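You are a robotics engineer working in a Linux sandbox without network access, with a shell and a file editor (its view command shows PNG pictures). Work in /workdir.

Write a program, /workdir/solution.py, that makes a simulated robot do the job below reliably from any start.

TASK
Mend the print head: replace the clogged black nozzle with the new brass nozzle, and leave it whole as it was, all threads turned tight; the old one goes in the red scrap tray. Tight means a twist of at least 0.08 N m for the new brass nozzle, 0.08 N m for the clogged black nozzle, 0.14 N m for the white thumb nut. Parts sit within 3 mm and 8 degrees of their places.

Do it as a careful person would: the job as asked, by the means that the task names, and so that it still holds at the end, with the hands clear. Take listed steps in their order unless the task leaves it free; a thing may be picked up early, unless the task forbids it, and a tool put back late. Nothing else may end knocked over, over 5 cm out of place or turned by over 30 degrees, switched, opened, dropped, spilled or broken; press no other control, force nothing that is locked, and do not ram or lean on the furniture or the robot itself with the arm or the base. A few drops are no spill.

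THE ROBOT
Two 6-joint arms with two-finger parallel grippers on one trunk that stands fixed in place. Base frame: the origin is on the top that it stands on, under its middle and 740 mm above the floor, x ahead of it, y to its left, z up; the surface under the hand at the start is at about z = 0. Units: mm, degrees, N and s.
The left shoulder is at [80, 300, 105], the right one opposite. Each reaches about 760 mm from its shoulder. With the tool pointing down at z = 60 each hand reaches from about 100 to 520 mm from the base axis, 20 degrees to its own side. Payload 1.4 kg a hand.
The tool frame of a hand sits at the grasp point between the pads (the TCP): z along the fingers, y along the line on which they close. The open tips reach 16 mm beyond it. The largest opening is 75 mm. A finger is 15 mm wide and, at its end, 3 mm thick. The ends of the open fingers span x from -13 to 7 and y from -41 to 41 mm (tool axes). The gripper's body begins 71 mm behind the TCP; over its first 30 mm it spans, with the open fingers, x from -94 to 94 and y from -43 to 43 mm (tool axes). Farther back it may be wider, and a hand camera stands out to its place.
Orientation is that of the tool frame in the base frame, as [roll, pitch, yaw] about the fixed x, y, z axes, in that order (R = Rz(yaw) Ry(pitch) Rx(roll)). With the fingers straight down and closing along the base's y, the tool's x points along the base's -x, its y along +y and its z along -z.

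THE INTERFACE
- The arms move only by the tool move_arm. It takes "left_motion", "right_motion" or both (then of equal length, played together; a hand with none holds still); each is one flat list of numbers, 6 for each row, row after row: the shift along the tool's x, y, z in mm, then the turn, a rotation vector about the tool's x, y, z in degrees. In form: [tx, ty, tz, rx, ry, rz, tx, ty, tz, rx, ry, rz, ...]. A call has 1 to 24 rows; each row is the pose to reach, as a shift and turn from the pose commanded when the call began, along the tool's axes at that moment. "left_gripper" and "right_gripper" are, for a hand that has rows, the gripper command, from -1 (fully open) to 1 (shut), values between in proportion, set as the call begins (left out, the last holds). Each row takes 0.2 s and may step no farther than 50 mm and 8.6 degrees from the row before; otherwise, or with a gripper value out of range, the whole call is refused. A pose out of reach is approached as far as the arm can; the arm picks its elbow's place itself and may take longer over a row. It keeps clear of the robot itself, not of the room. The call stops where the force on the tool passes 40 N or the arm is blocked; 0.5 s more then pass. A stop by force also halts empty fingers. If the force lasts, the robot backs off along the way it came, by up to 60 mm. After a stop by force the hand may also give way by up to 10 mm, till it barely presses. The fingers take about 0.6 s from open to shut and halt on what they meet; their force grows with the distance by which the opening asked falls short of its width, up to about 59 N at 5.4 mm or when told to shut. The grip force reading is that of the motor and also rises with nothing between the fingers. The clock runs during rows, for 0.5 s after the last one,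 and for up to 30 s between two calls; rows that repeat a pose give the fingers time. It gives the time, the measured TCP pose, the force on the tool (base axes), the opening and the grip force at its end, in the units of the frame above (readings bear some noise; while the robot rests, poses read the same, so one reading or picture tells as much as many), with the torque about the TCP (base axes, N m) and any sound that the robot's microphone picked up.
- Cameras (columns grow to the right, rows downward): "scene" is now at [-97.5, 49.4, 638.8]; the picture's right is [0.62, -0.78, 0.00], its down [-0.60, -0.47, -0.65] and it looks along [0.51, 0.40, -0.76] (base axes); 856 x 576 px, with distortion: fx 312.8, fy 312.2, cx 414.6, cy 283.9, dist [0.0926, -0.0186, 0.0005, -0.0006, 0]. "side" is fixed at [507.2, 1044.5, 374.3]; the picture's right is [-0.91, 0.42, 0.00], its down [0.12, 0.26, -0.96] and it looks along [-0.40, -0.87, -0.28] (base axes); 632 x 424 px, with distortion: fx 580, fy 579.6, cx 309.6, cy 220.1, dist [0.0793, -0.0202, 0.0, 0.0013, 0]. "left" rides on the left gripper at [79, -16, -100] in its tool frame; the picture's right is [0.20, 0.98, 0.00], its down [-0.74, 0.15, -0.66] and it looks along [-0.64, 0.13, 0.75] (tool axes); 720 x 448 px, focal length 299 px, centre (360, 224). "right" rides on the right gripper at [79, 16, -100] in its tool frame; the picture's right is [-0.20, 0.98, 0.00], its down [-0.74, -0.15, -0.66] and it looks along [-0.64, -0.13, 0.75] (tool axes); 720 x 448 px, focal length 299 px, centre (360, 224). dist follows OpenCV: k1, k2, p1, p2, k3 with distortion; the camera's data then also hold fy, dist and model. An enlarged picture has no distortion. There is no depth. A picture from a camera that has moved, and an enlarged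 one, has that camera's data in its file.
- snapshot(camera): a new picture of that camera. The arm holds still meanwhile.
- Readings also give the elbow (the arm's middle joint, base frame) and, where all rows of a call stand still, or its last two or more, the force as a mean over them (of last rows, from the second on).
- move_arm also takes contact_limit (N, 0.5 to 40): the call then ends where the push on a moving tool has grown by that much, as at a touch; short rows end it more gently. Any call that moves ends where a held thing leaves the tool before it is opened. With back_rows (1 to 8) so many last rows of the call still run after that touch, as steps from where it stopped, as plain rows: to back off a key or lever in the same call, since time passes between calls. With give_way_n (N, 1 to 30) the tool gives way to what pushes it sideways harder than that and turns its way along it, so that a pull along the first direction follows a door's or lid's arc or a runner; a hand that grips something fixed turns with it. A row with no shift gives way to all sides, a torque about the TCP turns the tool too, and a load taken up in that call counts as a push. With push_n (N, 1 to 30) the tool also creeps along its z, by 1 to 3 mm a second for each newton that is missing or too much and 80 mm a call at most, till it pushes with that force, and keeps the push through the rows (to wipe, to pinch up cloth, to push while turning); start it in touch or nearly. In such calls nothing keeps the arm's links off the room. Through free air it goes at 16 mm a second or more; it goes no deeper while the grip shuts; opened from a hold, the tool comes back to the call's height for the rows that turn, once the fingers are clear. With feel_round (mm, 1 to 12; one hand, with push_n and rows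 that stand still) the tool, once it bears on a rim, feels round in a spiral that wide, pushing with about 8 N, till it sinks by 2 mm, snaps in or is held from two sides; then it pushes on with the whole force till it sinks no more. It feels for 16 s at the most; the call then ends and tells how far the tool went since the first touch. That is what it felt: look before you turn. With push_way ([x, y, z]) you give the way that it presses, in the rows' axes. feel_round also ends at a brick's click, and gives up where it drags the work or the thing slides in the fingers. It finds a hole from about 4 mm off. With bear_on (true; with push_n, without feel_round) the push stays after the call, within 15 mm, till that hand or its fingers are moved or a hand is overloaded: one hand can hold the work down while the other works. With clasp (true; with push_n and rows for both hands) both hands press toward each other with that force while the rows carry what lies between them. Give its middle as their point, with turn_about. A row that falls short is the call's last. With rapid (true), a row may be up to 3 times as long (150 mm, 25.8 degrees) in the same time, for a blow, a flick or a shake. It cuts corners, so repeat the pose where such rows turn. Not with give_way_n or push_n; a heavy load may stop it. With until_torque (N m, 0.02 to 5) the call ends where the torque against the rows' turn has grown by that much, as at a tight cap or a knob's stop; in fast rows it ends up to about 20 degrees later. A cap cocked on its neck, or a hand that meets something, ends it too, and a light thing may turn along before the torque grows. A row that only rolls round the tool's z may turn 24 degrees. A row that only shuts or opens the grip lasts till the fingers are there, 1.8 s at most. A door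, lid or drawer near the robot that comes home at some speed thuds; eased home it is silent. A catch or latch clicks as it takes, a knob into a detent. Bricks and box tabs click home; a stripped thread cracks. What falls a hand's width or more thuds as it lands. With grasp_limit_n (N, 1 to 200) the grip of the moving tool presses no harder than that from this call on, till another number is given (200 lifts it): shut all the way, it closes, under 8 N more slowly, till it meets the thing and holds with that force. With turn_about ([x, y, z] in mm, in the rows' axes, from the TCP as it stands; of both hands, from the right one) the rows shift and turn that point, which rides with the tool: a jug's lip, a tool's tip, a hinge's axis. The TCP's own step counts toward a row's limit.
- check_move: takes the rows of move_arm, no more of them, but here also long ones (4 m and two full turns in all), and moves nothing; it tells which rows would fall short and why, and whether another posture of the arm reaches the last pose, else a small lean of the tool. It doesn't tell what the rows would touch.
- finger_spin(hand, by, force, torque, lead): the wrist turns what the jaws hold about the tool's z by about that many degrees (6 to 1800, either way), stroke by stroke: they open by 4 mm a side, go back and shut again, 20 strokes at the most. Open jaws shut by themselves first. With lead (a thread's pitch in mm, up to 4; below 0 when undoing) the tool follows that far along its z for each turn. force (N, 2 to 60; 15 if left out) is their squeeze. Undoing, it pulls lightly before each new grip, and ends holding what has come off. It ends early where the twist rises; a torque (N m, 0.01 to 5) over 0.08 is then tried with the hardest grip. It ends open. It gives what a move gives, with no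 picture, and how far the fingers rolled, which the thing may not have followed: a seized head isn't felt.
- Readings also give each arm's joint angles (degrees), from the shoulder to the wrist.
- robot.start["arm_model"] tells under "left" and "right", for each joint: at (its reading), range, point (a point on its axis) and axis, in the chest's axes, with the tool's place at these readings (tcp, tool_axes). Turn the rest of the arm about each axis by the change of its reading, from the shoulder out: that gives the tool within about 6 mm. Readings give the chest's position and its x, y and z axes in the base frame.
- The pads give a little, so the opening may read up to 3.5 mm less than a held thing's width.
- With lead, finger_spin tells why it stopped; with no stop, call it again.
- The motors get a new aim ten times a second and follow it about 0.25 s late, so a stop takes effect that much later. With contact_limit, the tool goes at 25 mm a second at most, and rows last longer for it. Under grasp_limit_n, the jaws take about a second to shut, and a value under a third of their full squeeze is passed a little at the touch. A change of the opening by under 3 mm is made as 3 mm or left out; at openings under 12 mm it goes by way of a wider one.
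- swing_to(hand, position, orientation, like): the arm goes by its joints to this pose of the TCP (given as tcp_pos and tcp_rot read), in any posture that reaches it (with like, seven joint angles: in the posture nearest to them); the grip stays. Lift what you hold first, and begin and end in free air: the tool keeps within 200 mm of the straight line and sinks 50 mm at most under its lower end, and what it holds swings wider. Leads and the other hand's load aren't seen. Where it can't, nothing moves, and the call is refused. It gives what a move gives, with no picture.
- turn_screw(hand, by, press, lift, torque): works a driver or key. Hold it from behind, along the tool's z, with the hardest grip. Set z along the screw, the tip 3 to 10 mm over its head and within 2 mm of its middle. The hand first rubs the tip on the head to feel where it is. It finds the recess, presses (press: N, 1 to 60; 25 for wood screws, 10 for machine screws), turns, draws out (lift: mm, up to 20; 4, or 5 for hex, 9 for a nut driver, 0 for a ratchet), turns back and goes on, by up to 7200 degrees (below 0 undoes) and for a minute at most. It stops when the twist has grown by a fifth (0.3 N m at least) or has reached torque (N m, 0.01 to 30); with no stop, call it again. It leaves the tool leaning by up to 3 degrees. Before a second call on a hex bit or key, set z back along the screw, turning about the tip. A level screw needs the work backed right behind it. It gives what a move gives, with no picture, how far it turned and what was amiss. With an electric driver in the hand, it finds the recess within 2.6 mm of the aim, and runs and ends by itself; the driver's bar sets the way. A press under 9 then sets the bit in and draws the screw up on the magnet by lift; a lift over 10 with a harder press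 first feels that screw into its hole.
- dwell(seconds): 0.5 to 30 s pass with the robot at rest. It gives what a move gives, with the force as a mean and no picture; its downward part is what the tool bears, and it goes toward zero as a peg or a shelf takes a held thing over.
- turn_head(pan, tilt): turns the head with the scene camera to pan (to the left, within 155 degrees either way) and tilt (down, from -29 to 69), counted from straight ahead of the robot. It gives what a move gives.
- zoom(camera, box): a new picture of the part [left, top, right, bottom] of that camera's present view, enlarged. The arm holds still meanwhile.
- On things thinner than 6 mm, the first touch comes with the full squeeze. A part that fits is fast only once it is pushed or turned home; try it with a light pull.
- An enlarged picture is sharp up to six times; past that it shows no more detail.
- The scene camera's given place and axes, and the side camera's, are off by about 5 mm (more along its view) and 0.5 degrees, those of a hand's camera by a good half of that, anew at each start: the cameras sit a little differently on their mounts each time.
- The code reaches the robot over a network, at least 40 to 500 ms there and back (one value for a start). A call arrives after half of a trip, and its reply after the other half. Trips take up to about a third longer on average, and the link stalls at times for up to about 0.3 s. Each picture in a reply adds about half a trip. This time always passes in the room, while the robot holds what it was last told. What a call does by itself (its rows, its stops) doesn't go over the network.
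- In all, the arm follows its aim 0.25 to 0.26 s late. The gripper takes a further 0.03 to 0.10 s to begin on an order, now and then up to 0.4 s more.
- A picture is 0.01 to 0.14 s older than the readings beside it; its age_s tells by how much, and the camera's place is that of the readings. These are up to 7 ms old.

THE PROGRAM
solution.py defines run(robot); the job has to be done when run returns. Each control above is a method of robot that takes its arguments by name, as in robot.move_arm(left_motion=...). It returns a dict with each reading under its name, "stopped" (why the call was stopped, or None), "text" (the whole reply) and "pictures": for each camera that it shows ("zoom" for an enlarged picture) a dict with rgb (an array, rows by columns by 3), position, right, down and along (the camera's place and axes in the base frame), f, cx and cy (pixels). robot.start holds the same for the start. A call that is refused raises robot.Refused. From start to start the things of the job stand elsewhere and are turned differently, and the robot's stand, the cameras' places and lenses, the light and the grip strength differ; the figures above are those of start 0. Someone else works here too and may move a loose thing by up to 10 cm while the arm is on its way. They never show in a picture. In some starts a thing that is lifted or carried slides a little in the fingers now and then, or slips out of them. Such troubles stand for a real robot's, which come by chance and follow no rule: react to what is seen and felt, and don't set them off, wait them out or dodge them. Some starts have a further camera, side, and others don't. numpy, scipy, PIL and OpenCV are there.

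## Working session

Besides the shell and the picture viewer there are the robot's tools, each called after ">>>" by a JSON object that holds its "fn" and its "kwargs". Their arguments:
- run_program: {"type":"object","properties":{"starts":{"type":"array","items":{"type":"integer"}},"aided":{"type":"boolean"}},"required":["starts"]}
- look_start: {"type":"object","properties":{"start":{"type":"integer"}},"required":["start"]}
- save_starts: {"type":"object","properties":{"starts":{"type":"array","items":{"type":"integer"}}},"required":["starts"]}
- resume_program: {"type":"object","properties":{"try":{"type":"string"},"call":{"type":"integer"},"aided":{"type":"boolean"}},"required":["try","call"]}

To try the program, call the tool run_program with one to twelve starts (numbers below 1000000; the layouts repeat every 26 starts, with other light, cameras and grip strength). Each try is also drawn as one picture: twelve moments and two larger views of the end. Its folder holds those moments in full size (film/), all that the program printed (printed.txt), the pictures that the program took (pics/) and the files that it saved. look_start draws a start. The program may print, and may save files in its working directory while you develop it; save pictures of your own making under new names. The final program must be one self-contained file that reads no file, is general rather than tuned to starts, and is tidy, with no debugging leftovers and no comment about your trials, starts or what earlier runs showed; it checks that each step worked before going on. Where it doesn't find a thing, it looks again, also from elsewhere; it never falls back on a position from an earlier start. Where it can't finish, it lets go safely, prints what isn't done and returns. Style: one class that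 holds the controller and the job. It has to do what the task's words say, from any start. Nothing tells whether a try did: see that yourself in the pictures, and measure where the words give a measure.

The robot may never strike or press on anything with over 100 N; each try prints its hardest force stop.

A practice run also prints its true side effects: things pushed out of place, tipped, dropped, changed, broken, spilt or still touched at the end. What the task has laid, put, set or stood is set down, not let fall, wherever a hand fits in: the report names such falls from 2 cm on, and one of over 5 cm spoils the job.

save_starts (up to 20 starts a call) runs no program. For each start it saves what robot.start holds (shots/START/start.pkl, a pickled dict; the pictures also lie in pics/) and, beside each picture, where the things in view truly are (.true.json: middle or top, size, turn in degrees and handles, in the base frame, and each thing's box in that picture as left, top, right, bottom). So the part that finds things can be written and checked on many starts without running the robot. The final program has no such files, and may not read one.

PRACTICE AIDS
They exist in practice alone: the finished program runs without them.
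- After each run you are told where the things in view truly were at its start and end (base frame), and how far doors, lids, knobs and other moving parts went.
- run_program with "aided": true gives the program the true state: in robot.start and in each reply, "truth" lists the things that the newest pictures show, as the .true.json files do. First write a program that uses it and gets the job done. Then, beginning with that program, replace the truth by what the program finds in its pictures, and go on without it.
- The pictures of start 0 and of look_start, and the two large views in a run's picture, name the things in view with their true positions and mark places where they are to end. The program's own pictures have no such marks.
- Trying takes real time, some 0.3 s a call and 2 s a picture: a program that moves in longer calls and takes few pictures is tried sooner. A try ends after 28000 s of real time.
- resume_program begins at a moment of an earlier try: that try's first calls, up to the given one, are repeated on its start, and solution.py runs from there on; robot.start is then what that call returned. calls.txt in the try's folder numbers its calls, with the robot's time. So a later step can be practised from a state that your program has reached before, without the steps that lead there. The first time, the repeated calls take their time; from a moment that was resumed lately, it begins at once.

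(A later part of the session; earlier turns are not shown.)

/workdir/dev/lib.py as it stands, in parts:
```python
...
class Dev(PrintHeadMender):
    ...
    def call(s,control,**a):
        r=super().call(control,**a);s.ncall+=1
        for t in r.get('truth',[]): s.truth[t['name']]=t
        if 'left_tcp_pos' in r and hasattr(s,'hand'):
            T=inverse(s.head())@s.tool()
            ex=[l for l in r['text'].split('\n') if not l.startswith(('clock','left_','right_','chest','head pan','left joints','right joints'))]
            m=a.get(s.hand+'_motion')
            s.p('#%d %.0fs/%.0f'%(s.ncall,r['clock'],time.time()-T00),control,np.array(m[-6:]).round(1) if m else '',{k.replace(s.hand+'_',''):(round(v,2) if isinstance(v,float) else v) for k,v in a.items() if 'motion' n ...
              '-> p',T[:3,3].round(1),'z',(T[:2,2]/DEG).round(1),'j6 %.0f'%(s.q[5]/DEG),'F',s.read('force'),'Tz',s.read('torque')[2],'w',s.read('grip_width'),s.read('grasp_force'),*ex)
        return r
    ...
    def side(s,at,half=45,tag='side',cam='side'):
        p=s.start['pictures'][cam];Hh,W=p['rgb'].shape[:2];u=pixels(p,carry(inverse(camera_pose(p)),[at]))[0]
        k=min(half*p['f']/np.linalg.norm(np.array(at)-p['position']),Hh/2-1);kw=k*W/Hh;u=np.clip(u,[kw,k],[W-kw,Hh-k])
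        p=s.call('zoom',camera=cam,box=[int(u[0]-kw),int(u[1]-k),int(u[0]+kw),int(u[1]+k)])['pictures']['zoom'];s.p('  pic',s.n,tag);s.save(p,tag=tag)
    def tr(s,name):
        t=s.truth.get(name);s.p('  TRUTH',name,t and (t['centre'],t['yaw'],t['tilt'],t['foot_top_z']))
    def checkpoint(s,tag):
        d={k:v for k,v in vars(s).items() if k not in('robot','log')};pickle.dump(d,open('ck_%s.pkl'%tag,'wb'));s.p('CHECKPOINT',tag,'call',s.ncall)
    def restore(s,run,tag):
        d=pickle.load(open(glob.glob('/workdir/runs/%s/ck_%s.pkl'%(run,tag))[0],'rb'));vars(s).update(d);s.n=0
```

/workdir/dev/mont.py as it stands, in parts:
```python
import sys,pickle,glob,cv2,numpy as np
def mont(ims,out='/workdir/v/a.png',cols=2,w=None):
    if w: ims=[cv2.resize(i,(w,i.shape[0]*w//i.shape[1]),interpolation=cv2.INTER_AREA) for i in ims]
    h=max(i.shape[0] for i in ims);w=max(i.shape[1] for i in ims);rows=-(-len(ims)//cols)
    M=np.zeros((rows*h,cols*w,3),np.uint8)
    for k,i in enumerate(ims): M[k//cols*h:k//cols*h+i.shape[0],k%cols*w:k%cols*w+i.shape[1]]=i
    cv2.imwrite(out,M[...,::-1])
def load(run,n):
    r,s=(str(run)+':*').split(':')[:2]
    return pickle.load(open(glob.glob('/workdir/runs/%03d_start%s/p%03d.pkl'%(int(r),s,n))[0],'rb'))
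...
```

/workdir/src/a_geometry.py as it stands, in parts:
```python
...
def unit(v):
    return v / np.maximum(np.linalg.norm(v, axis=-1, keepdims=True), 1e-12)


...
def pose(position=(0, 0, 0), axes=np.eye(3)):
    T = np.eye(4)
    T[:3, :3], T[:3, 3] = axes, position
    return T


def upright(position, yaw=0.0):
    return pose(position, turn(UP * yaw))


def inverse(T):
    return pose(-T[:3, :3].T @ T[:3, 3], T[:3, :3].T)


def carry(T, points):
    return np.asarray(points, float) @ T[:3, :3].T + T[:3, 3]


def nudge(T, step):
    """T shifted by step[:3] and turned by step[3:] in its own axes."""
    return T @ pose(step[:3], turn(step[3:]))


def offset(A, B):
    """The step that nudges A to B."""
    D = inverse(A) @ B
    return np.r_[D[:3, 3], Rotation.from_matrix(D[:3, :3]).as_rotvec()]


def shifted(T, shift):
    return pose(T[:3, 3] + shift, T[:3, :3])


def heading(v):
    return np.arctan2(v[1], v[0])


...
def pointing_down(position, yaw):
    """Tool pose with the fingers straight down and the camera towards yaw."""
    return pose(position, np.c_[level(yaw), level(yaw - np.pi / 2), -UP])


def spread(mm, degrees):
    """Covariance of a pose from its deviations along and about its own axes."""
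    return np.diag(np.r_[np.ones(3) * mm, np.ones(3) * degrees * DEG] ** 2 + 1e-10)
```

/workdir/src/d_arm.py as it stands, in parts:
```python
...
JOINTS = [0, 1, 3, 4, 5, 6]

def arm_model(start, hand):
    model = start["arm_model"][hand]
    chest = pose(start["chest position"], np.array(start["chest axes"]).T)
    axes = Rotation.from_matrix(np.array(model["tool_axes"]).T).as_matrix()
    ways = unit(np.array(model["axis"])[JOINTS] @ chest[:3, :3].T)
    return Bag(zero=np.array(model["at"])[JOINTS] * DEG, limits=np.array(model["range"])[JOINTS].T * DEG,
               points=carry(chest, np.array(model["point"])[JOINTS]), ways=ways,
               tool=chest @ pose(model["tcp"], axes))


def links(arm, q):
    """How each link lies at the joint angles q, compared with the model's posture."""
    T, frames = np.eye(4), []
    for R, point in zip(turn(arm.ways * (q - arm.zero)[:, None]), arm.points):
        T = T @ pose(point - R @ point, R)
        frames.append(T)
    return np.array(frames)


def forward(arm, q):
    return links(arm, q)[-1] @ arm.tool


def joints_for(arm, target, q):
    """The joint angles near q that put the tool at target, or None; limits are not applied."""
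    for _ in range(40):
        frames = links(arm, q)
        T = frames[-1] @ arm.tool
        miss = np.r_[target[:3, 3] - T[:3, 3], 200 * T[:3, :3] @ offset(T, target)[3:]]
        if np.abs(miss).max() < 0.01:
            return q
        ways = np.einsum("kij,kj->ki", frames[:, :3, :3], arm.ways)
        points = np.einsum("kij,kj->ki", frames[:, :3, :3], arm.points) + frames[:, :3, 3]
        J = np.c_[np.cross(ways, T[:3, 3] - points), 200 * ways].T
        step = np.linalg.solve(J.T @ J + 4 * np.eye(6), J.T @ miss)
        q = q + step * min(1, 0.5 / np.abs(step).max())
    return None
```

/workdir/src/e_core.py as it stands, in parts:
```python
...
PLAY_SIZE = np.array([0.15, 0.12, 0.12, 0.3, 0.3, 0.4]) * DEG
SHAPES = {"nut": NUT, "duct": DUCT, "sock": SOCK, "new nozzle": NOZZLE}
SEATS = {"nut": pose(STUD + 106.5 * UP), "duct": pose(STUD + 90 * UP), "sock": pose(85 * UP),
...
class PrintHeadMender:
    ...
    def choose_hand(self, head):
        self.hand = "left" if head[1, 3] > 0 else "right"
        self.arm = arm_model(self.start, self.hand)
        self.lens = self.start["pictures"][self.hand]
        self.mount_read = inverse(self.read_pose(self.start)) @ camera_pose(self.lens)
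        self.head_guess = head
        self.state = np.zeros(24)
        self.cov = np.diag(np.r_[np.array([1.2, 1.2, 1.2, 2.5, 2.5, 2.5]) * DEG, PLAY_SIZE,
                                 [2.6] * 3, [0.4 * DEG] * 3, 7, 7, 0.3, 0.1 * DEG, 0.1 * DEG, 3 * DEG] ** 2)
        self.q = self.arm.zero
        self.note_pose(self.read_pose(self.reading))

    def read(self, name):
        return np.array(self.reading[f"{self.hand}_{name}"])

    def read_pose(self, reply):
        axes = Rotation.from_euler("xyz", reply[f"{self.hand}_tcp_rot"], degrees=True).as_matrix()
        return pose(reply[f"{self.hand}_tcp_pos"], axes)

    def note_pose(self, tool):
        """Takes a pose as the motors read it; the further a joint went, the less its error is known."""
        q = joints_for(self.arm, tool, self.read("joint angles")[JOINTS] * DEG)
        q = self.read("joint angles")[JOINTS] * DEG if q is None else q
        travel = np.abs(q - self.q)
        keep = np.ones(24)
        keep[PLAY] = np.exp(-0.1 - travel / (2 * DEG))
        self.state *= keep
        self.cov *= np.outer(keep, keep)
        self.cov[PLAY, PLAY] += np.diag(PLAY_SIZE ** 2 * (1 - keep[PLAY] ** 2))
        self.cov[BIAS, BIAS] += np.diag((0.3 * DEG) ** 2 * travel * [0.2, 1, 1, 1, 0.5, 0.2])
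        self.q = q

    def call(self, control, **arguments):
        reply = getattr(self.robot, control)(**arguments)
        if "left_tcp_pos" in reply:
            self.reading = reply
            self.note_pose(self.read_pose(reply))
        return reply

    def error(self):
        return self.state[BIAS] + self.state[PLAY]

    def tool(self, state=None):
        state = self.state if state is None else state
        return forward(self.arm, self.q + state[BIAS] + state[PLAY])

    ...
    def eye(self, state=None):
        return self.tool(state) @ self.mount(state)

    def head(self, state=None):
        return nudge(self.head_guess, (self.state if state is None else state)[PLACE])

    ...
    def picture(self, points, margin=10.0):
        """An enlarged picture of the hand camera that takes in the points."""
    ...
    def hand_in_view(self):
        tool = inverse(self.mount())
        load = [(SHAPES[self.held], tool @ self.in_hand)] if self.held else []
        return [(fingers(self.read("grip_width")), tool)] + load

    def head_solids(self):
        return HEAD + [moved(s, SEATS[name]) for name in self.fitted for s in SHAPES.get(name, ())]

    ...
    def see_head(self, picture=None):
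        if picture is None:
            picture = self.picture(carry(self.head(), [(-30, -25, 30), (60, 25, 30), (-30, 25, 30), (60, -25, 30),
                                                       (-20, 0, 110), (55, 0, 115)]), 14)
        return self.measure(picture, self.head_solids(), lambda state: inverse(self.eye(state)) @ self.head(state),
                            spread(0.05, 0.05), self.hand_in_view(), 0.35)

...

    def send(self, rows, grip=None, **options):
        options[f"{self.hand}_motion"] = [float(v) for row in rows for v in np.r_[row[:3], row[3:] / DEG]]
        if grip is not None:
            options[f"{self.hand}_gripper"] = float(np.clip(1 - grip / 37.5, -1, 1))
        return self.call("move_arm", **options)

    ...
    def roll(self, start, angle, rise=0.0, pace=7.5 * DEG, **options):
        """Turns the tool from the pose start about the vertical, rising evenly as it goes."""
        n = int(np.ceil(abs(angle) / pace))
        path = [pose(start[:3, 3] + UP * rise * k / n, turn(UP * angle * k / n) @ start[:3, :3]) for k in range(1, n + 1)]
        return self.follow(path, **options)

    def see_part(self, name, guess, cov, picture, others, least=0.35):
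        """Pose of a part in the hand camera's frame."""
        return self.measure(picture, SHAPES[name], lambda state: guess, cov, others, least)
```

```bash
cd /workdir && cat runs/012_start1/printed.txt | sed 's/  */ /g'
```

```text
 2.2 [-0.8 -1.2 -1.4] [ 0.01 0.5 -1.3 ] [5.6 2.2 0.4] None
 4.3 [-1. -0.1 -0.5] [-0.41 0.6 1.4 ] [5.2 2.4 1.1] None
hold 5.1 [-0.2 -0.1 -0.6] [-0.4 0.5 0.8] [6. 3.1 1. ] None
hold 5.8 [-0.2 -0.1 -0.6] [-0.4 0.5 0.8] [4.8 2.5 1.7] None
hold 6.6 [-0.2 -0.1 -0.6] [-0.4 0.5 0.8] [5.3 2.9 1.4] None
hold 7.4 [-0.3 -0.1 -0.6] [-0.4 0.5 0.8] [5.1 3.5 1.9] None
hold 8.1 [-0.3 -0.1 -0.6] [-0.4 0.5 0.8] [4.9 2.7 1.2] None
hold 8.9 [-0.3 -0.1 -0.6] [-0.4 0.5 0.8] [4.8 3.2 0.8] None
hold 9.6 [-0.3 -0.1 -0.6] [-0.4 0.5 0.8] [3. 2.3 1.3] None
hold 10.4 [-0.4 -0.2 -0.6] [-0.4 0.5 0.8] [3.9 1.6 0.7] None
hold10 13.2 [-0.4 -0.2 -0.6] [-0.3 0.5 0.8] [3.9 2. 1.3] None
hold10 15.9 [-0.4 -0.2 -0.5] [-0.3 0.5 0.8] [2.9 1.7 0.2] None
hold10 18.7 [-0.5 -0.2 -0.5] [-0.3 0.5 0.8] [3. 1.6 0. ] None
hold10 21.4 [-0.5 -0.2 -0.5] [-0.3 0.5 0.8] [2.4 1.8 0. ] None
hold10 24.2 [-0.5 -0.2 -0.4] [-0.3 0.4 0.8] [1.7 1.7 0.1] None
hold10 26.9 [-0.5 -0.2 -0.4] [-0.3 0.4 0.8] [0.7 1. 0.3] None
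step 27.7 [-0.95 0.26 -1.48] [-0.3 0.4 0.7] [ 2.6 1.4 -0.5] None
step 28.4 [-0.71 0.77 -0.92] [-0.3 0.4 0.8] [ 2.5 0.8 -0.5] None
step 29.2 [-2.01 -0.79 0.71] [-0.3 0.4 0.7] [-5.3 -3.7 -2.2] None
step 30.0 [0.13 0.75 0.12] [-0.3 0.2 0.6] [5.9 2. 1.4] None
step 30.7 [-1.35 -0.26 0.09] [-0.4 0.5 0.3] [5.6 3.7 1.9] None
step 31.5 [-0.94 0.69 0.23] [-0.3 -0.1 0.6] [-6.6 -2.7 -2.1] None
step 32.2 [-0.12 1.01 0.26] [-0.3 -0.3 0.4] [-5.4 -3.4 -2.9] None
step 33.0 [-0.23 1.43 0.3 ] [-0.3 -0.2 0.8] [-4.2 -1.2 -2. ] None
step 33.8 [-0.61 0.31 1.39] [-0.3 -0. 0.4] [ 1. -0.3 1.3] None
step 34.5 [ 0.64 0.62 -0.24] [-0.3 0.1 0.4] [5.7 3.2 1.5] None
step4 35.9 [-0.38 0.22 0.02] [-0.3 0.2 0.2] [6.5 2.8 1.1] None
step4 37.2 [-0.78 -0.33 0.49] [-0.3 -0.2 0.4] [-6.3 -3.2 -2.5] None
step4 38.6 [ 1.01 1.16 -0.37] [-0.3 -0.2 0.2] [1.3 1. 0.8] None
step4 39.9 [-0.19 1.72 -0.43] [-0.3 -0.3 0.7] [-5.4 -2.1 -2.1] None
step4 41.3 [-0.29 0.14 0.37] [-0.3 0.1 0.3] [-5.4 -4.3 -2.6] None
step4 42.6 [ 1.43 0.48 -1.82] [-0.3 0. -0.2] [ 0.3 -1.1 -3.2] None
step4 44.0 [-1.6 0.37 0.29] [-0.3 0.1 0. ] [-5.2 -4. -2.8] None
step4 45.4 [-0.28 0.51 -0.21] [-0.3 0.4 -0.1] [4.7 3.1 2.8] None
step4 46.7 [-0.12 -0.29 0.14] [-0.3 0.4 -0.1] [3.3 1.5 1.6] None
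step4 48.1 [-1.49 0.57 0.92] [-0.3 0.3 0.6] [-2.5 -1.4 -1. ] None
 up 49.0 [1.6 2.3 0.1] [-0.3 -0.5 0.1] [-4.9 -3.8 -3.2] None
down3 50.2 [-2.2 0.7 1.1] [-0.3 0.4 -0.1] [2.6 1.4 2.3] None
 up 51.1 [ 0.5 2.3 -0.9] [-0.2 -0.3 -0.1] [-2.8 -1.7 -3.3] None
down3 52.3 [-1.8 0.1 1.5] [-0.3 0.3 0. ] [3.3 1.7 1.7] None
 up 53.3 [ 0.2 1.8 -0.7] [-0.2 -0.2 -0. ] [-1.8 -0.8 -3.2] None
down3 54.4 [-2.2 -0.9 0.7] [-0.3 0.5 0.2] [4.7 3.1 2.8] None
 up 55.4 [ 1.2 1.4 -1.7] [-0.2 -0.4 0.1] [-3.3 -1.6 -3.3] None
down3 56.5 [-1.5 0.8 1.1] [-0.3 0.2 0. ] [1. 0.5 2.8] None
 up 57.5 [ 0.5 1.1 -1.6] [-0.2 -0.2 0.1] [-0.9 -2. -3.6] None
down3 58.6 [-2.5 0.1 1. ] [-0.3 0.4 0. ] [3.4 2.1 1.8] None
 up 59.6 [ 0.1 1.5 -1.4] [-0.2 -0.2 -0. ] [-1.6 -1.6 -3.3] None
down3 60.8 [-1.8 0.7 0.9] [-0.3 0.2 0. ] [0.6 1. 1.7] None
 up 61.7 [ 0.8 1.8 -1.2] [-0.2 -0.4 -0. ] [-3.4 -2.3 -2.6] None
down12 64.7 [-1.1 0.7 1.3] [-0.3 0.1 0. ] [0.2 0.7 3.8] None
 up 65.7 [ 0.8 2.1 -0.2] [-0.2 -0.4 -0. ] [-3.8 -2. -3. ] None
down12 68.6 [-1.2 0.7 1.3] [-0.3 0.1 0. ] [1.6 0.4 2. ] None
 up 69.6 [ 0.2 1.5 -2. ] [-0.2 -0.2 -0. ] [-3. -0.3 -3. ] None
down12 72.5 [-0.7 0.7 1. ] [-0.2 0.1 0.1] [ 0.4 -0.5 2.4] None
 up 73.5 [ 1. 1.1 -1.6] [-0.2 -0.3 0.1] [-3.4 -1. -2.7] None
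down12 76.4 [-0.4 0.9 1.7] [-0.2 -0. 0.1] [-0.9 0.1 2.4] None
 up 77.4 [-0.3 1.6 -1.5] [-0.2 -0.1 -0.1] [-1. -0.7 -1.9] None
down12 80.3 [-1.1 0.4 0.7] [-0.2 0.2 0.1] [ 1.4 -0.3 2.6] None
 up 81.3 [ 0.3 1.4 -1.4] [-0.2 -0.3 -0. ] [-1.3 -1.5 -2.6] None
down12 84.3 [-0.8 0.2 0.7] [-0.2 0.2 0.1] [0.4 0.9 1.5] None
```

```bash
cd /workdir && cat > solution.py <<'E'
import sys;sys.path.insert(0,'/workdir/dev')
from lib import *
def run(robot):
    s=Dev(robot);s.choose_hand(upright([299,329,0],-135*DEG))
    C=s.read_pose(s.reading);rng=np.random.default_rng(0);D=[];qc=s.q.copy()
    def go(Ts,tag='',**o):
        nonlocal C,qc
        r=s.send([offset(C,T) for T in Ts],**o);C=Ts[-1];qc=joints_for(s.arm,C,s.q)
        D.append(dict(tag=tag,t=r['clock'],qc=qc,q=s.q.copy(),F=s.read('force'),T=s.read('torque'),C=C,M=s.read_pose(r)))
    B=pointing_down([300,450,115],np.pi*1.2)
    go([nudge(C,offset(C,B)*k/12) for k in range(1,13)]);q0=qc.copy()
    F=lambda q:forward(s.arm,q)
    for i in range(40):
        go([F(q0+rng.normal(size=6)*np.array([.4,.4,.4,1,1,1.5])*DEG)]*2,'rand')
    for i in range(8):
        q1=q0+rng.normal(size=6)*3*DEG
        go([F(q1)]*2,'far')
        go([F(q0)]*2,'back')
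        a=np.array([.5,.5,.5,1.2,1.2,2])*DEG*np.array([1,1,-1,1,1,1])
        go([F(q0+a*k) for k in ((1,-.8,.6,-.45,.3,-.2,.1,0) if i%2 else (1,1,-.7,-.7,.45,.45,-.25,-.25,.1,0))],'dither%d'%(i%2))
    pickle.dump((s.arm,D),open('D.pkl','wb'))
E
cat > dev/t8.py <<'E'
from lib import *
arm,D=pickle.load(open(sorted(glob.glob('/workdir/runs/*/D.pkl'))[-1],'rb'))
def jac(q):
    fr=links(arm,q);T=fr[-1]@arm.tool
    w=np.einsum("kij,kj->ki",fr[:,:3,:3],arm.ways);p=np.einsum("kij,kj->ki",fr[:,:3,:3],arm.points)+fr[:,:3,3]
    return np.c_[np.cross(w,T[:3,3]-p)/1000,w]
import matplotlib;matplotlib.use('Agg');import matplotlib.pyplot as P
f,A=P.subplots(3,6,figsize=(18,9))
e=np.array([(d['qc']-d['q'])/DEG for d in D]);tau=np.array([-jac(d['q'])@np.r_[d['F'],d['T']] for d in D]);dq=np.diff([d['q']/DEG for d in D],axis=0)
for j in range(6):
    A[0,j].plot(dq[:40,j],e[1:41,j],'.');A[1,j].plot(e[1:41,j],tau[1:41,j],'.');A[2,j].plot(dq[:40,j],tau[1:41,j],'.')
P.tight_layout();P.savefig('/workdir/v/a.png',dpi=70)
for d,a,b in list(zip(D,e,tau))[41:]:
    if d['tag']!='far':print(d['tag'],a,b,d['M'][:3,3]-d['C'][:3,3])
E
```

```text
(no output)
```

>>> {"fn": "run_program", "kwargs": {"starts": [1]}}

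```text
start 1: the program crashed; ended at 41 s after 42 calls; force stops 0; side effects: none; picture: runs/013_start1/film.png
truly, at the start (base frame, mm): fan duct middle [287.0, 317.0, 90.0], turned -135.0 degrees; new brass nozzle middle [132.0, 200.0, 9.0], turned -22.0 degrees; heater sock middle [299.0, 329.0, 80.0], turned -135.0 degrees; white thumb nut middle [269.0, 299.0, 105.0], turned -135.0 degrees; clogged black nozzle middle [299.0, 329.0, 86.0], turned -135.0 degrees; red scrap tray inside top [433.0, 566.0, 4.0], turned -145.0 degrees; print head leaflet middle [527.0, 148.0, 133.0], turned -132.0 degrees; brass brush middle [194.0, -363.0, 9.0], turned -123.0 degrees; red scrap tray middle [433.0, 566.0, 14.0], turned -145.0 degrees; nozzle stand middle [156.0, 114.0, 9.0], turned -128.0 degrees
truly, at the end (base frame, mm): fan duct middle [287.0, 317.0, 90.0], turned -135.0 degrees; new brass nozzle middle [132.0, 200.0, 9.0], turned -22.0 degrees; heater sock middle [299.0, 329.0, 80.0], turned -135.0 degrees; white thumb nut middle [269.0, 299.0, 105.0], turned -135.0 degrees; clogged black nozzle middle [299.0, 329.0, 86.0], turned -135.0 degrees; red scrap tray inside top [433.0, 566.0, 4.0], turned -145.0 degrees; red scrap tray middle [433.0, 566.0, 14.0], turned -145.0 degrees; brass brush middle [194.0, -363.0, 9.0], turned -123.0 degrees; print head leaflet middle [527.0, 148.0, 133.0], turned -132.0 degrees; nozzle stand middle [156.0, 114.0, 9.0], turned -128.0 degrees
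Traceback (most recent call last):
  File "solution.py", line 17, in run
    go([F(q1)]*2,'far')
    ~~^^^^^^^^^^^^^^^^^
  File "solution.py", line 8, in go
    r=s.send([offset(C,T) for T in Ts],**o);C=Ts[-1];qc=joints_for(s.arm,C,s.q)
  File "/workdir/src/e_core.py", line 137, in send
    return self.call("move_arm", **options)
           ~~~~~~~~~^^^^^^^^^^^^^^^^^^^^^^^
  File "/workdir/dev/lib.py", line 20, in call
    r=super().call(control,**a);s.ncall+=1
  File "/workdir/src/e_core.py", line 56, in call
    reply = getattr(self.robot, control)(**arguments)
Refused: row 1 steps farther than a row can; nothing moved
```

```bash
cd /workdir/dev && python3 t8.py
```

```text
Traceback (most recent call last):
  File "/workdir/dev/t8.py", line 2, in <module>
    arm,D=pickle.load(open(sorted(glob.glob('/workdir/runs/*/D.pkl'))[-1],'rb'))
                           ~~~~~~~~~~~~~~~~~~~~~~~~~~~~~~~~~~~~~~~~~~^^^^
IndexError: list index out of range
```

```bash
cd /workdir && sed -i "s/rng.normal(size=6)\*3\*DEG/rng.uniform(-1,1,size=6)*2.5*DEG/" solution.py
```

```text
(no output)
```

>>> {"fn": "run_program", "kwargs": {"starts": [1]}}

```text
start 1: the program ran to its end; ended at 76 s after 65 calls; force stops 0; side effects: none; picture: runs/014_start1/film.png
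truly, at the start (base frame, mm): fan duct middle [287.0, 317.0, 90.0], turned -135.0 degrees; new brass nozzle middle [132.0, 200.0, 9.0], turned -22.0 degrees; heater sock middle [299.0, 329.0, 80.0], turned -135.0 degrees; white thumb nut middle [269.0, 299.0, 105.0], turned -135.0 degrees; clogged black nozzle middle [299.0, 329.0, 86.0], turned -135.0 degrees; red scrap tray inside top [433.0, 566.0, 4.0], turned -145.0 degrees; print head leaflet middle [527.0, 148.0, 133.0], turned -132.0 degrees; brass brush middle [194.0, -363.0, 9.0], turned -123.0 degrees; red scrap tray middle [433.0, 566.0, 14.0], turned -145.0 degrees; nozzle stand middle [156.0, 114.0, 9.0], turned -128.0 degrees
truly, at the end (base frame, mm): fan duct middle [287.0, 317.0, 90.0], turned -135.0 degrees; new brass nozzle middle [132.0, 200.0, 9.0], turned -22.0 degrees; heater sock middle [299.0, 329.0, 80.0], turned -135.0 degrees; white thumb nut middle [269.0, 299.0, 105.0], turned -135.0 degrees; clogged black nozzle middle [299.0, 329.0, 86.0], turned -135.0 degrees; red scrap tray inside top [433.0, 566.0, 4.0], turned -145.0 degrees; brass brush middle [194.0, -363.0, 9.0], turned -123.0 degrees; red scrap tray middle [433.0, 566.0, 14.0], turned -145.0 degrees; print head leaflet middle [527.0, 148.0, 133.0], turned -132.0 degrees; nozzle stand middle [156.0, 114.0, 9.0], turned -128.0 degrees
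```

```bash
cd /workdir/dev && python3 t8.py
```

```text
Traceback (most recent call last):
  File "/workdir/dev/t8.py", line 7, in <module>
    import matplotlib;matplotlib.use('Agg');import matplotlib.pyplot as P
    ^^^^^^^^^^^^^^^^^
ModuleNotFoundError: No module named 'matplotlib'
```

View /workdir/v/a.png

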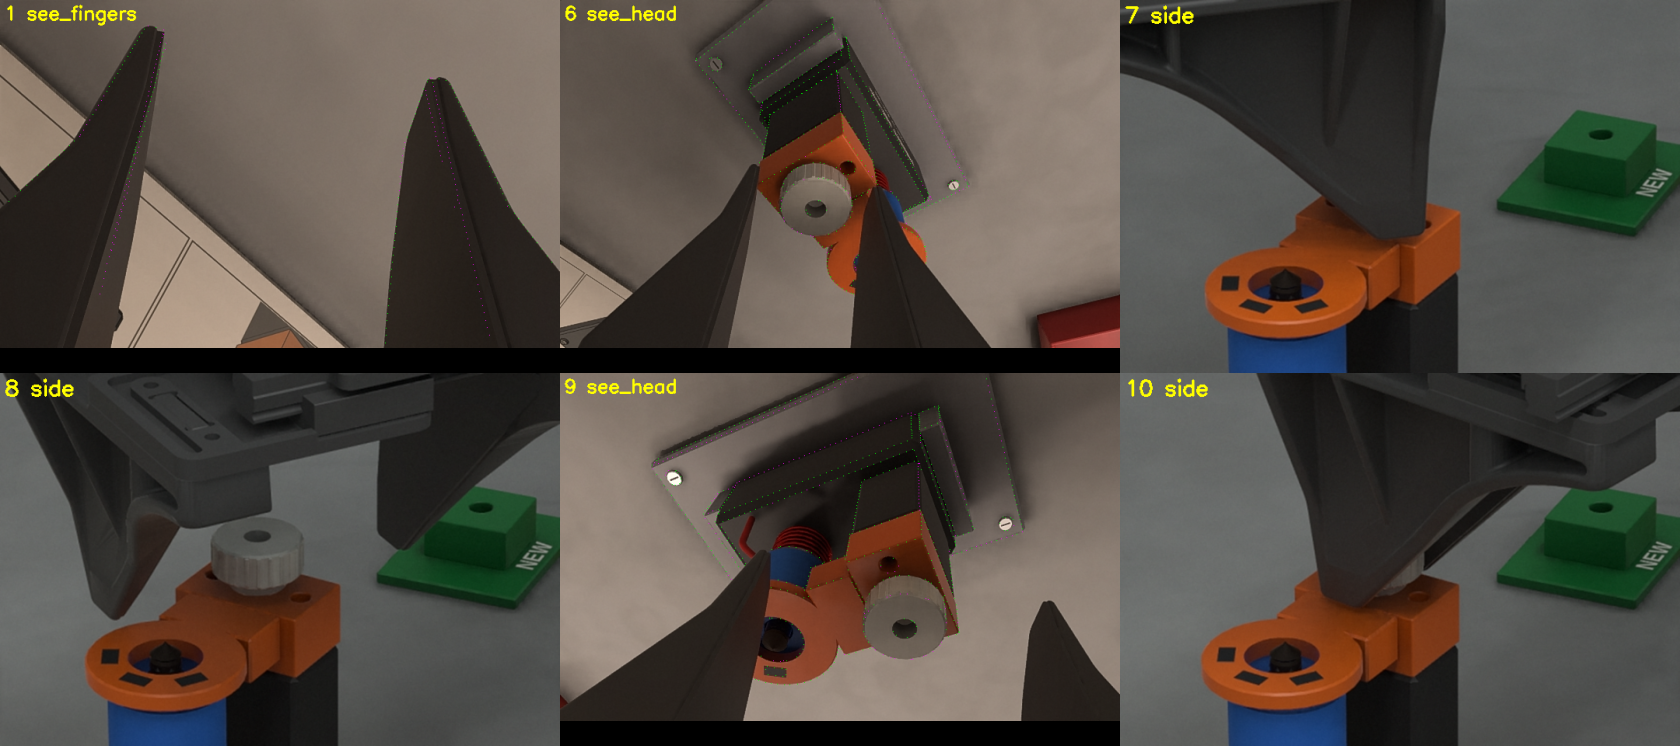

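```bash
cd /workdir/dev && cat > plot.py <<'E'
import cv2,numpy as np
def grid(panels,cols,w=260,h=200,out='/workdir/v/a.png'):
    "panels: (title,[(x,y,style),...])"
    rows=-(-len(panels)//cols);M=np.full((rows*h,cols*w,3),255,np.uint8);C=[(200,0,0),(0,0,220),(0,150,0),(150,0,150),(0,140,200),(0,0,0)]
    for k,(t,ser) in enumerate(panels):
        I=M[k//cols*h:k//cols*h+h,k%cols*w:k%cols*w+w];X=np.concatenate([s[0] for s in ser]);Y=np.concatenate([s[1] for s in ser])
        fx=lambda x:(10+(np.asarray(x)-X.min())/(np.ptp(X)+1e-9)*(w-20)).astype(int);fy=lambda y:(h-10-(np.asarray(y)-Y.min())/(np.ptp(Y)+1e-9)*(h-40)).astype(int)
        cv2.line(I,(int(fx(0)),0),(int(fx(0)),h),(200,200,200));cv2.line(I,(0,int(fy(0))),(w,int(fy(0))),(200,200,200));cv2.rectangle(I,(0,0),(w-1,h-1),(0,0,0))
        for n,s in enumerate(ser):
            P=np.c_[fx(s[0]),fy(s[1])]
            if len(s)>2: cv2.polylines(I,[P.astype(np.int32)],False,C[n%6])
            for p in P: cv2.circle(I,tuple(map(int,p)),2,C[n%6],-1)
        cv2.putText(I,t,(3,12),0,.4,(0,0,0));cv2.putText(I,'x%.2f..%.2f y%.2f..%.2f'%(X.min(),X.max(),Y.min(),Y.max()),(3,25),0,.4,(0,0,0))
    cv2.imwrite(out,M)
E
python3 - <<'E'
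s=open('t8.py').read().split('\n')
s=[l for l in s if 'matplotlib' not in l and 'subplots' not in l and not l.startswith(('for j','    A[','P.t'))]
i=[k for k,l in enumerate(s) if l.startswith('for d,a')][0]
s.insert(i,"from plot import grid;grid([('e v dq %d'%j,[(dq[:40,j],e[1:41,j])]) for j in range(6)]+[('tau v e',[(e[1:41,j],tau[1:41,j])]) for j in range(6)]+[('tau v dq',[(dq[:40,j],tau[1:41,j])]) for j in range(6)],6)")
open('t8.py','w').write('\n'.join(s))
E
python3 t8.py | sed 's/  */ /g'
```

```text
back [-0.05 -0.08 -0.32 0.38 -0.4 0.65] [-0.18 -0.8 -0.86 -0.05 -0.02 0.07] [-0.6 1.3 -1.81]
dither0 [ 0.16 0.03 -0.07 0.13 -0.11 0.06] [ 0.03 -0.69 -1.54 -0.78 -0.1 0.05] [-0.4 1.1 -0.21]
back [-0.06 0.26 -0.6 0.14 -0.09 -0.56] [ 0.59 -0.52 0.12 0.61 -0.3 -0.02] [-1.5 -1.5 -1.11]
dither1 [ 0.09 0.09 -0.05 -0.05 -0.1 -0.11] [-0.01 0.11 0.21 0.08 0.01 -0.05] [-0.7 0.3 0.29]
back [ 0.06 -0.38 0.12 -0.52 0.25 -0.44] [ 0.13 -0.66 -0.61 -0.03 0.01 -0.06] [-0.9 -1.5 -0.91]
dither0 [-0.09 -0.26 -0.06 0.12 -0.09 0.01] [ 0.03 -0.44 -0.52 -0.06 -0.02 0.04] [ 0.3 0. -1.51]
back [0.26 0.04 0.19 0.2 0.57 0.05] [-0.01 0.66 0.21 -0.36 0.04 -0.01] [1.6 0.6 0.79]
dither1 [ 0.08 -0.11 0.05 -0.04 0.01 -0.12] [-0.04 -0.1 0.06 0.13 0.03 -0.04] [-0.1 0.3 -0.31]
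back [ 0.09 -0.17 -0.27 0.31 -0.39 -0.51] [-0.09 -0.83 -0.78 0.08 0.05 -0.14] [-0.5 1.1 -2.01]
dither0 [ 0.22 0.23 -0.13 0.1 -0.01 0.12] [-0.2 -0.18 -0.36 -0.17 0.1 0.02] [-0.8 0.9 0.49]
back [ 0. -0.43 0.32 -0.63 -0.56 0.1 ] [-0.13 -0.44 0.18 0.51 0.02 -0.03] [-1.9 0.8 -0.31]
dither1 [-0.07 -0.12 0.07 -0.16 -0.29 -0.17] [ 0.11 -0.45 -1.31 -0.83 -0.07 0.05] [-0.5 0.1 -0.21]
back [-0.12 -0.39 0.35 -0.58 -0.47 0.38] [-0.06 -0.36 0.37 0.6 -0.05 0.05] [-1.3 0.4 -0.11]
dither0 [ 0.1 -0.02 -0.07 0.08 -0.1 0. ] [-0.26 -0.07 0.24 0.31 0.14 -0.06] [-0.4 0.7 -0.41]
back [-0. -0.04 -0.1 0.08 0.5 -0. ] [-0.14 0.45 1.9 1.34 0.2 -0.1 ] [ 0.7 -1.3 -0.61]
dither1 [ 0.1 -0.13 0.09 -0.06 0.11 -0.1 ] [ 0.08 -0.48 -1.82 -1.25 -0.06 0.01] [ 0.1 0.2 -0.21]
```

View /workdir/v/a.png

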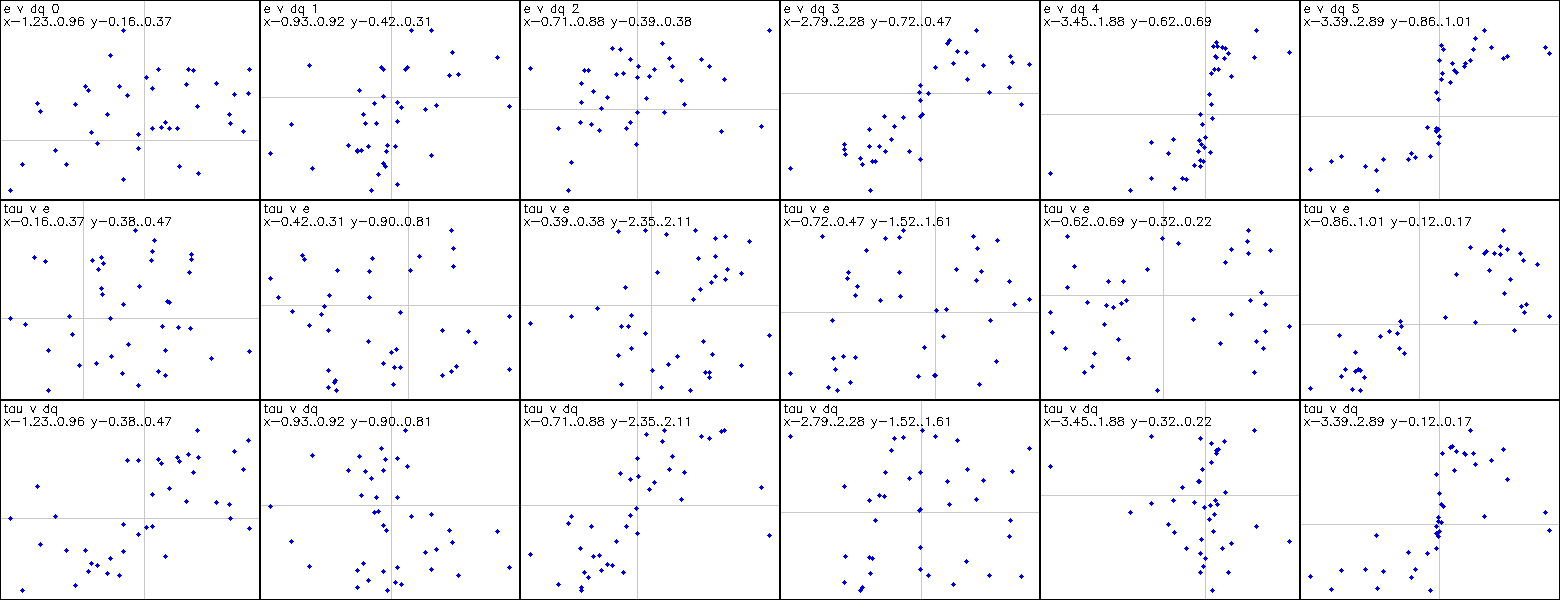

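```bash
cd /workdir
python3 - <<'E'
s=open('src/e_core.py').read()
a=s.index('    def send(self');b=s.index('    def see_part')
s=s[:a]+'''    def send(self, aims, grip=None, **options):
        """One call of move_arm: a row for each set of joint aims."""
        start = forward(self.arm, self.aim)
        rows = [offset(start, forward(self.arm, q)) for q in aims]
        options[f"{self.hand}_motion"] = [float(v) for row in rows for v in np.r_[row[:3], row[3:] / DEG]]
        if grip is not None:
            options[f"{self.hand}_gripper"] = float(np.clip(1 - grip / 37.5, -1, 1))
        reply = self.call("move_arm", **options)
        self.aim = self.q if reply["stopped"] or "push_n" in options else aims[-1]
        return not reply["stopped"]

    def follow(self, path, **options):
        """Takes the true joints along path, aiming ahead of each by what its friction holds back."""
        last, lead, aims = self.q, np.clip(self.aim - self.q, -LAG, LAG), []
        for q in np.array(path) - self.error():
            lead, last = np.clip(lead + 3 * (q - last), -LAG, LAG), q
            aims.append(q + lead)
        return all(self.send(aims[k:k + 24], **options) for k in range(0, len(aims), 24))

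    def line(self, target, pace=25.0, turning=7.0):
        """Joint angles that take the true tool straight to target, in steps of pace mm at most."""
        here, a, b = self.tool(), self.q + self.error(), posture(self.arm, target)
        swing = max(np.abs(b - a).max(), np.linalg.norm(offset(here, target)[3:]))
        n = int(np.ceil(max(np.linalg.norm(target[:3, 3] - here[:3, 3]) / pace, swing / (turning * DEG), 1)))
        return [joints_for(self.arm, pose(here[:3, 3] + t * (target - here)[:3, 3], forward(self.arm, q)[:3, :3]), q)
                for t in np.arange(1, n + 1) / n for q in [a + t * (b - a)]]

    def move(self, target, pace=25.0, turning=7.0, rest=0, **options):
        path = self.line(target, pace, turning)
        return self.follow(path + path[-1:] * rest, **options)

    def settle(self, target, mm=0.7, size=1.0):
        """Goes to target in free air and shakes the joints gently until friction leaves them there."""
        if np.abs(offset(self.tool(), target) / [4, 4, 4, 0.05, 0.05, 0.05]).max() > 1:
            self.move(target)
        for _ in range(3):
            q = posture(self.arm, target) - self.error()
            self.send([q + SHAKE * size * k for k in (1, -0.8, 0.6, -0.45, 0.3, -0.2, 0.1, 0)])
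            self.aim = self.aim + 0.7 * (self.q - self.aim)
            if np.linalg.norm(offset(self.tool(), target)[:3]) < mm:
                break

    def set_grip(self, opening, force=None):
        return self.send([self.aim], opening, **({} if force is None else {"grasp_limit_n": force}))

    def rolled(self, position, roll):
        """The tool pose that points down at position with the last joint at roll."""
        yaw = heading(self.arm.points[0] - position) + roll
        for _ in range(4):
            yaw += roll - posture(self.arm, pointing_down(position, yaw))[5]
        return pointing_down(position, yaw)

'''+s[b:]
s=s.replace("        self.note_pose(self.read_pose(self.reading))\n","        self.note_pose(self.read_pose(self.reading))\n        self.aim = self.q\n")
s=s.replace("SHAPES = {","LAG = np.array([0.1, 0.12, 0.15, 0.4, 0.5, 0.6]) * DEG\nSHAKE = np.array([0.5, 0.5, -0.5, 1.2, 1.2, 2.0]) * DEG\nSHAPES = {",1)
open('src/e_core.py','w').write(s)
open('src/d_arm.py','a').write('''

def posture(arm, target):
    """The joint angles that put the tool at target with the elbow up, or None; limits are not applied."""
    q = np.array([heading(target[:3, 3] - arm.points[0]), 10 * DEG, 90 * DEG, 80 * DEG, 90 * DEG, 0.0])
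    q[5] = -offset(forward(arm, q), target)[5]
    q = joints_for(arm, target, q)
    if q is not None:
        q[5] = (q[5] + np.pi) % (2 * np.pi) - np.pi
    return q
''')
s=open('dev/lib.py').read()
s=s.replace("vars(s).update(d);s.n=0","vars(s).update(d);s.n=0\n        if not hasattr(s,'aim'): s.aim=s.q")
s=s.replace("np.array(m[-6:]).round(1) if m else ''","'%dr'%(len(m)//6) if m else ''")
open('dev/lib.py','w').write(s)
E
cat > dev/t9.py <<'E'
from lib import *
st=pickle.load(open('/workdir/shots/1/start.pkl','rb'))
for hand in('left','right'):
    arm=arm_model(st,hand);print(arm.limits/DEG,arm.zero/DEG);print(np.c_[arm.points,arm.ways]);print(arm.tool)
    for yaw in (0,60,120,180,240,300):
        q=posture(arm,pointing_down([300,450 if hand=='left' else -450,115],yaw*DEG));print(yaw,q/DEG)
E
cd dev; python3 t9.py
```

```text
[[-148.  -88.    2.  -88.    2. -118.]
 [ 173.  118.  175.   88.  178.  118.]] [ 0.31 24.71 73.02 81.86 89.59  0.77]
[[ 59.8  300.2   64.     0.     0.    -1.  ]
 [ 79.8  300.1  104.9    0.01   1.     0.  ]
 [190.2  299.5  344.8    0.01   1.     0.  ]
 [441.   298.1  371.3    0.01   1.     0.  ]
 [481.   298.   297.6    1.    -0.01   0.01]
 [441.8  297.9  262.    -0.01   0.01   1.  ]]
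[[ -1.    -0.01   0.01 398.7 ]
 [ -0.01   1.    -0.01 296.6 ]
 [ -0.01  -0.01  -1.   130.7 ]
 [  0.     0.     0.     1.  ]]
0 [-37.37  -5.45 112.05  73.4   90.   142.63]
60 [ -27.1    -5.83  112.39   73.44   90.   -147.11]
120 [-23.06   2.85 103.95  73.2   90.   -83.07]
180 [-27.79  10.74  95.08  74.18  90.   -27.79]
240 [-35.63  11.03  94.73  74.24  90.    24.37]
300 [-40.74   3.49 103.27  73.24  90.    79.26]
[[-148.  -88.    2.  -88.    2. -118.]
 [ 173.  118.  175.   88.  178.  118.]] [11.42  3.67 99.57 76.36 89.47 10.88]
[[  59.8  -299.8    64.      0.      0.      1.  ]
 [  79.4  -295.8   104.9    -0.2     0.98    0.  ]
 [  96.   -292.5   368.4    -0.2     0.98    0.  ]
 [ 343.2  -242.5   370.7    -0.2     0.98    0.  ]
 [ 382.4  -234.6   296.9    -0.98   -0.2    -0.01]
 [ 343.9  -242.1   261.4     0.      0.01   -1.  ]]
[[  -1.     -0.01    0.    300.5 ]
 [  -0.01    1.      0.01 -241.1 ]
 [  -0.      0.01   -1.    130.2 ]
 [   0.      0.      0.      1.  ]]
0 [-37.43  -5.42 112.01  73.4   90.01 142.57]
60 [-40.8    3.53 103.22  73.24  90.    79.2 ]
120 [-35.69  11.08  94.67  74.25  90.    24.31]
180 [-27.86  10.79  95.02  74.19  90.   -27.86]
240 [-23.14   2.89 103.9   73.21  90.   -83.14]
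300 [ -27.17   -5.8   112.35   73.44   90.01 -147.17]
```

```bash
cd /workdir && python3 - <<'E'
s=open('src/d_arm.py').read()
a=s.index('def arm_model');b=s.index('def links')
s=s[:a]+'''def arm_model(start, hand):
    """The six joints that move, signed so that the first and the last count anticlockwise from above."""
    model = start["arm_model"][hand]
    chest = pose(start["chest position"], np.array(start["chest axes"]).T)
    tool = chest @ pose(model["tcp"], Rotation.from_matrix(np.array(model["tool_axes"]).T).as_matrix())
    ways = unit(np.array(model["axis"])[JOINTS] @ chest[:3, :3].T)
    signs = np.sign([ways[0, 2], 1, 1, 1, 1, -ways[5] @ tool[:3, 2]])
    return Bag(zero=np.array(model["at"])[JOINTS] * signs * DEG, signs=signs, tool=tool,
               limits=np.sort(np.array(model["range"])[JOINTS].T * signs * DEG, axis=0),
               points=carry(chest, np.array(model["point"])[JOINTS]), ways=ways * signs[:, None])


'''+s[b:]
open('src/d_arm.py','w').write(s)
s=open('src/e_core.py').read()
s=s.replace('''        q = joints_for(self.arm, tool, self.read("joint angles")[JOINTS] * DEG)
        q = self.read("joint angles")[JOINTS] * DEG if q is None else q
''','''        angles = self.read("joint angles")[JOINTS] * self.arm.signs * DEG
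        q = joints_for(self.arm, tool, angles)
        q = angles if q is None else q
''')
open('src/e_core.py','w').write(s)
s=open('dev/lib.py').read()
s=s.replace("        if not hasattr(s,'aim'): s.aim=s.q","""        if not hasattr(s,'aim'):
            s.arm=arm_model(s.start,s.hand);g=s.arm.signs;s.q=s.q*g;k=np.r_[g,g,np.ones(12)];s.state=s.state*k;s.cov=s.cov*np.outer(k,k);s.aim=s.q""")
open('dev/lib.py','w').write(s)
E
cat > solution.py <<'E'
import sys;sys.path.insert(0,'/workdir/dev')
from lib import *
def run(robot):
    s=Dev(robot);s.restore('010_start1','nut2')
    c=carry(s.head(),STUD);z=109.9
    def look():
        nonlocal z
        p=s.picture(carry(s.head(),[(-20,-25,30),(60,25,30),(-20,25,30),(60,-25,30),(42,0,135)]),10);s.see_head(p);H=inverse(s.eye())@s.head()
        f=s.see_part('nut',H@pose(STUD+z*UP),spread([.3,.3,2.5],.5),p,s.hand_in_view()+[(s.head_solids(),H)]);P=(inverse(H)@f.pose)[:3,3];z=P[2];s.p('NUT',P);s.tr('white thumb nut')
    for i in range(8):
        s.move(s.rolled(c+UP*(z+8.5),-105*DEG));s.set_grip(0,30)
        s.move(s.rolled(c+UP*(z+9.2),105*DEG));z0=z
        s.move(shifted(s.tool(),UP*4),pace=1,rest=2)
        look()
        if z>z0+2.5: break
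        s.move(pose(c+UP*(z+8.5),s.tool()[:3,:3]))
        s.set_grip(30)
    s.side(c+UP*105)
    s.checkpoint('nut3')
E
```

```text
(no output)
```

>>> {"fn": "resume_program", "kwargs": {"try": "010_start1", "call": 81, "aided": true}}

```text
start 1: the program crashed; ended at 158 s after 13 calls; force stops 0; side effects: hot nut is still touched; picture: runs/015_start1/film.png
truly, at the start (base frame, mm): fan duct middle [287.0, 317.0, 90.0], turned -135.0 degrees; new brass nozzle middle [132.0, 200.0, 9.0], turned -22.0 degrees; heater sock middle [299.0, 329.0, 80.0], turned -135.0 degrees; white thumb nut middle [269.0, 299.0, 105.0], turned -135.0 degrees; clogged black nozzle middle [299.0, 329.0, 86.0], turned -135.0 degrees; red scrap tray inside top [433.0, 566.0, 4.0], turned -145.0 degrees; print head leaflet middle [527.0, 148.0, 133.0], turned -132.0 degrees; brass brush middle [194.0, -363.0, 9.0], turned -123.0 degrees; red scrap tray middle [433.0, 566.0, 14.0], turned -145.0 degrees; nozzle stand middle [156.0, 114.0, 9.0], turned -128.0 degrees
truly, at the end (base frame, mm): fan duct middle [287.0, 317.0, 90.0], turned -135.0 degrees; new brass nozzle middle [132.0, 200.0, 9.0], turned -22.0 degrees; heater sock middle [299.0, 329.0, 80.0], turned -135.0 degrees; white thumb nut middle [269.0, 299.0, 109.0], turned -115.0 degrees; clogged black nozzle middle [299.0, 329.0, 86.0], turned -135.0 degrees; red scrap tray inside top [433.0, 566.0, 4.0], turned -145.0 degrees; brass brush middle [194.0, -363.0, 9.0], turned -123.0 degrees; nozzle stand middle [156.0, 114.0, 9.0], turned -128.0 degrees; print head leaflet middle [527.0, 148.0, 133.0], turned -132.0 degrees; red scrap tray middle [433.0, 566.0, 14.0], turned -145.0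 degrees
Traceback (most recent call last):
  File "solution.py", line 12, in run
    s.move(s.rolled(c+UP*(z+9.2),105*DEG));z0=z
    ~~~~~~^^^^^^^^^^^^^^^^^^^^^^^^^^^^^^^^
  File "/workdir/src/e_core.py", line 166, in move
    return self.follow(path + path[-1:] * rest, **options)
           ~~~~~~~~~~~^^^^^^^^^^^^^^^^^^^^^^^^^^^^^^^^^^^^
  File "/workdir/src/e_core.py", line 154, in follow
    return all(self.send(aims[k:k + 24], **options) for k in range(0, len(aims), 24))
  File "/workdir/src/e_core.py", line 154, in <genexpr>
    return all(self.send(aims[k:k + 24], **options) for k in range(0, len(aims), 24))
               ~~~~~~~~~^^^^^^^^^^^^^^^^^^^^^^^^^^^
  File "/workdir/src/e_core.py", line 144, in send
    reply = self.call("move_arm", **options)
  File "/workdir/dev/lib.py", line 20, in call
    r=super().call(control,**a);s.ncall+=1
  File "/workdir/src/e_core.py", line 60, in call
    reply = getattr(self.robot, control)(**arguments)
Refused: row 1 steps farther than a row can; nothing moved
```

```bash
cd /workdir && dev/lg | grep -v pic | cut -c1-170
```

```text
/workdir/runs/015_start1
#82 136s/3 24r -> p [44.1 -2.3 117.7] z [0.2 -0.5] j6 -84 F [3.4 -0.8 1.2] Tz 0.03 w 30.0 0.0
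#83 137s/4 2r -> p [42.6 -2.6 118.8] z [0.2 -0.3] j6 -100 F [3.4 -2.1 1.2] Tz 0.07 w 30.0 0.1
#84 138s/5 1r {'grasp_limit_n': 30, 'gripper': 1.0} -> p [41.8 0.1 118.8] z [0 0.2] j6 -102 F [3.3 -1.7 1.7] Tz 0.08 w 20.8 28.6
#85 143s/10 24r -> p [41.9 -1.5 118.8] z [0 0.3] j6 56 F [4.2 0 0.8] Tz -0.11 w 20.8 29.6
#86 145s/12 7r -> p [42 -0.7 118.9] z [0 0.1] j6 106 F [3 0 2.4] Tz -0.08 w 20.8 29.6
#87 147s/14 6r -> p [41.5 -1.1 119.9] z [0.1 -0.2] j6 108 F [-2.9 -7.8 -19.1] Tz 0.09 w 20.8 29.1
NUT [42.05 -0.03 110.59]
 TRUTH white thumb nut ([269.0, 299.0, 109.0], -114.0, 0, [102.0, 115.0])
#89 148s/16 1r -> p [41.9 0 119.1] z [0.4 -0.2] j6 108 F [-3.4 -5.2 -6.3] Tz 0.02 w 20.8 29.3
#90 149s/17 1r {'gripper': 0.2} -> p [42.1 -0.6 119.4] z [0.2 -0.3] j6 108 F [0.9 -0.9 -2.4] Tz -0.01 w 30.0 0.0
#91 155s/20 24r -> p [43.1 -2.9 119.3] z [0.4 -0.2] j6 -55 F [4.3 0 2.3] Tz 0.03 w 30.0 0.1
#92 156s/21 6r -> p [42.5 -2.8 119.6] z [0.1 -0.3] j6 -100 F [3 -0.6 2 ] Tz 0.05 w 30.0 0.1
#93 157s/22 1r {'grasp_limit_n': 30, 'gripper': 1.0} -> p [41 0 119.4] z [0 0.3] j6 -102 F [3.8 -1.4 1.8] Tz 0.08 w 21.2 29.4
```

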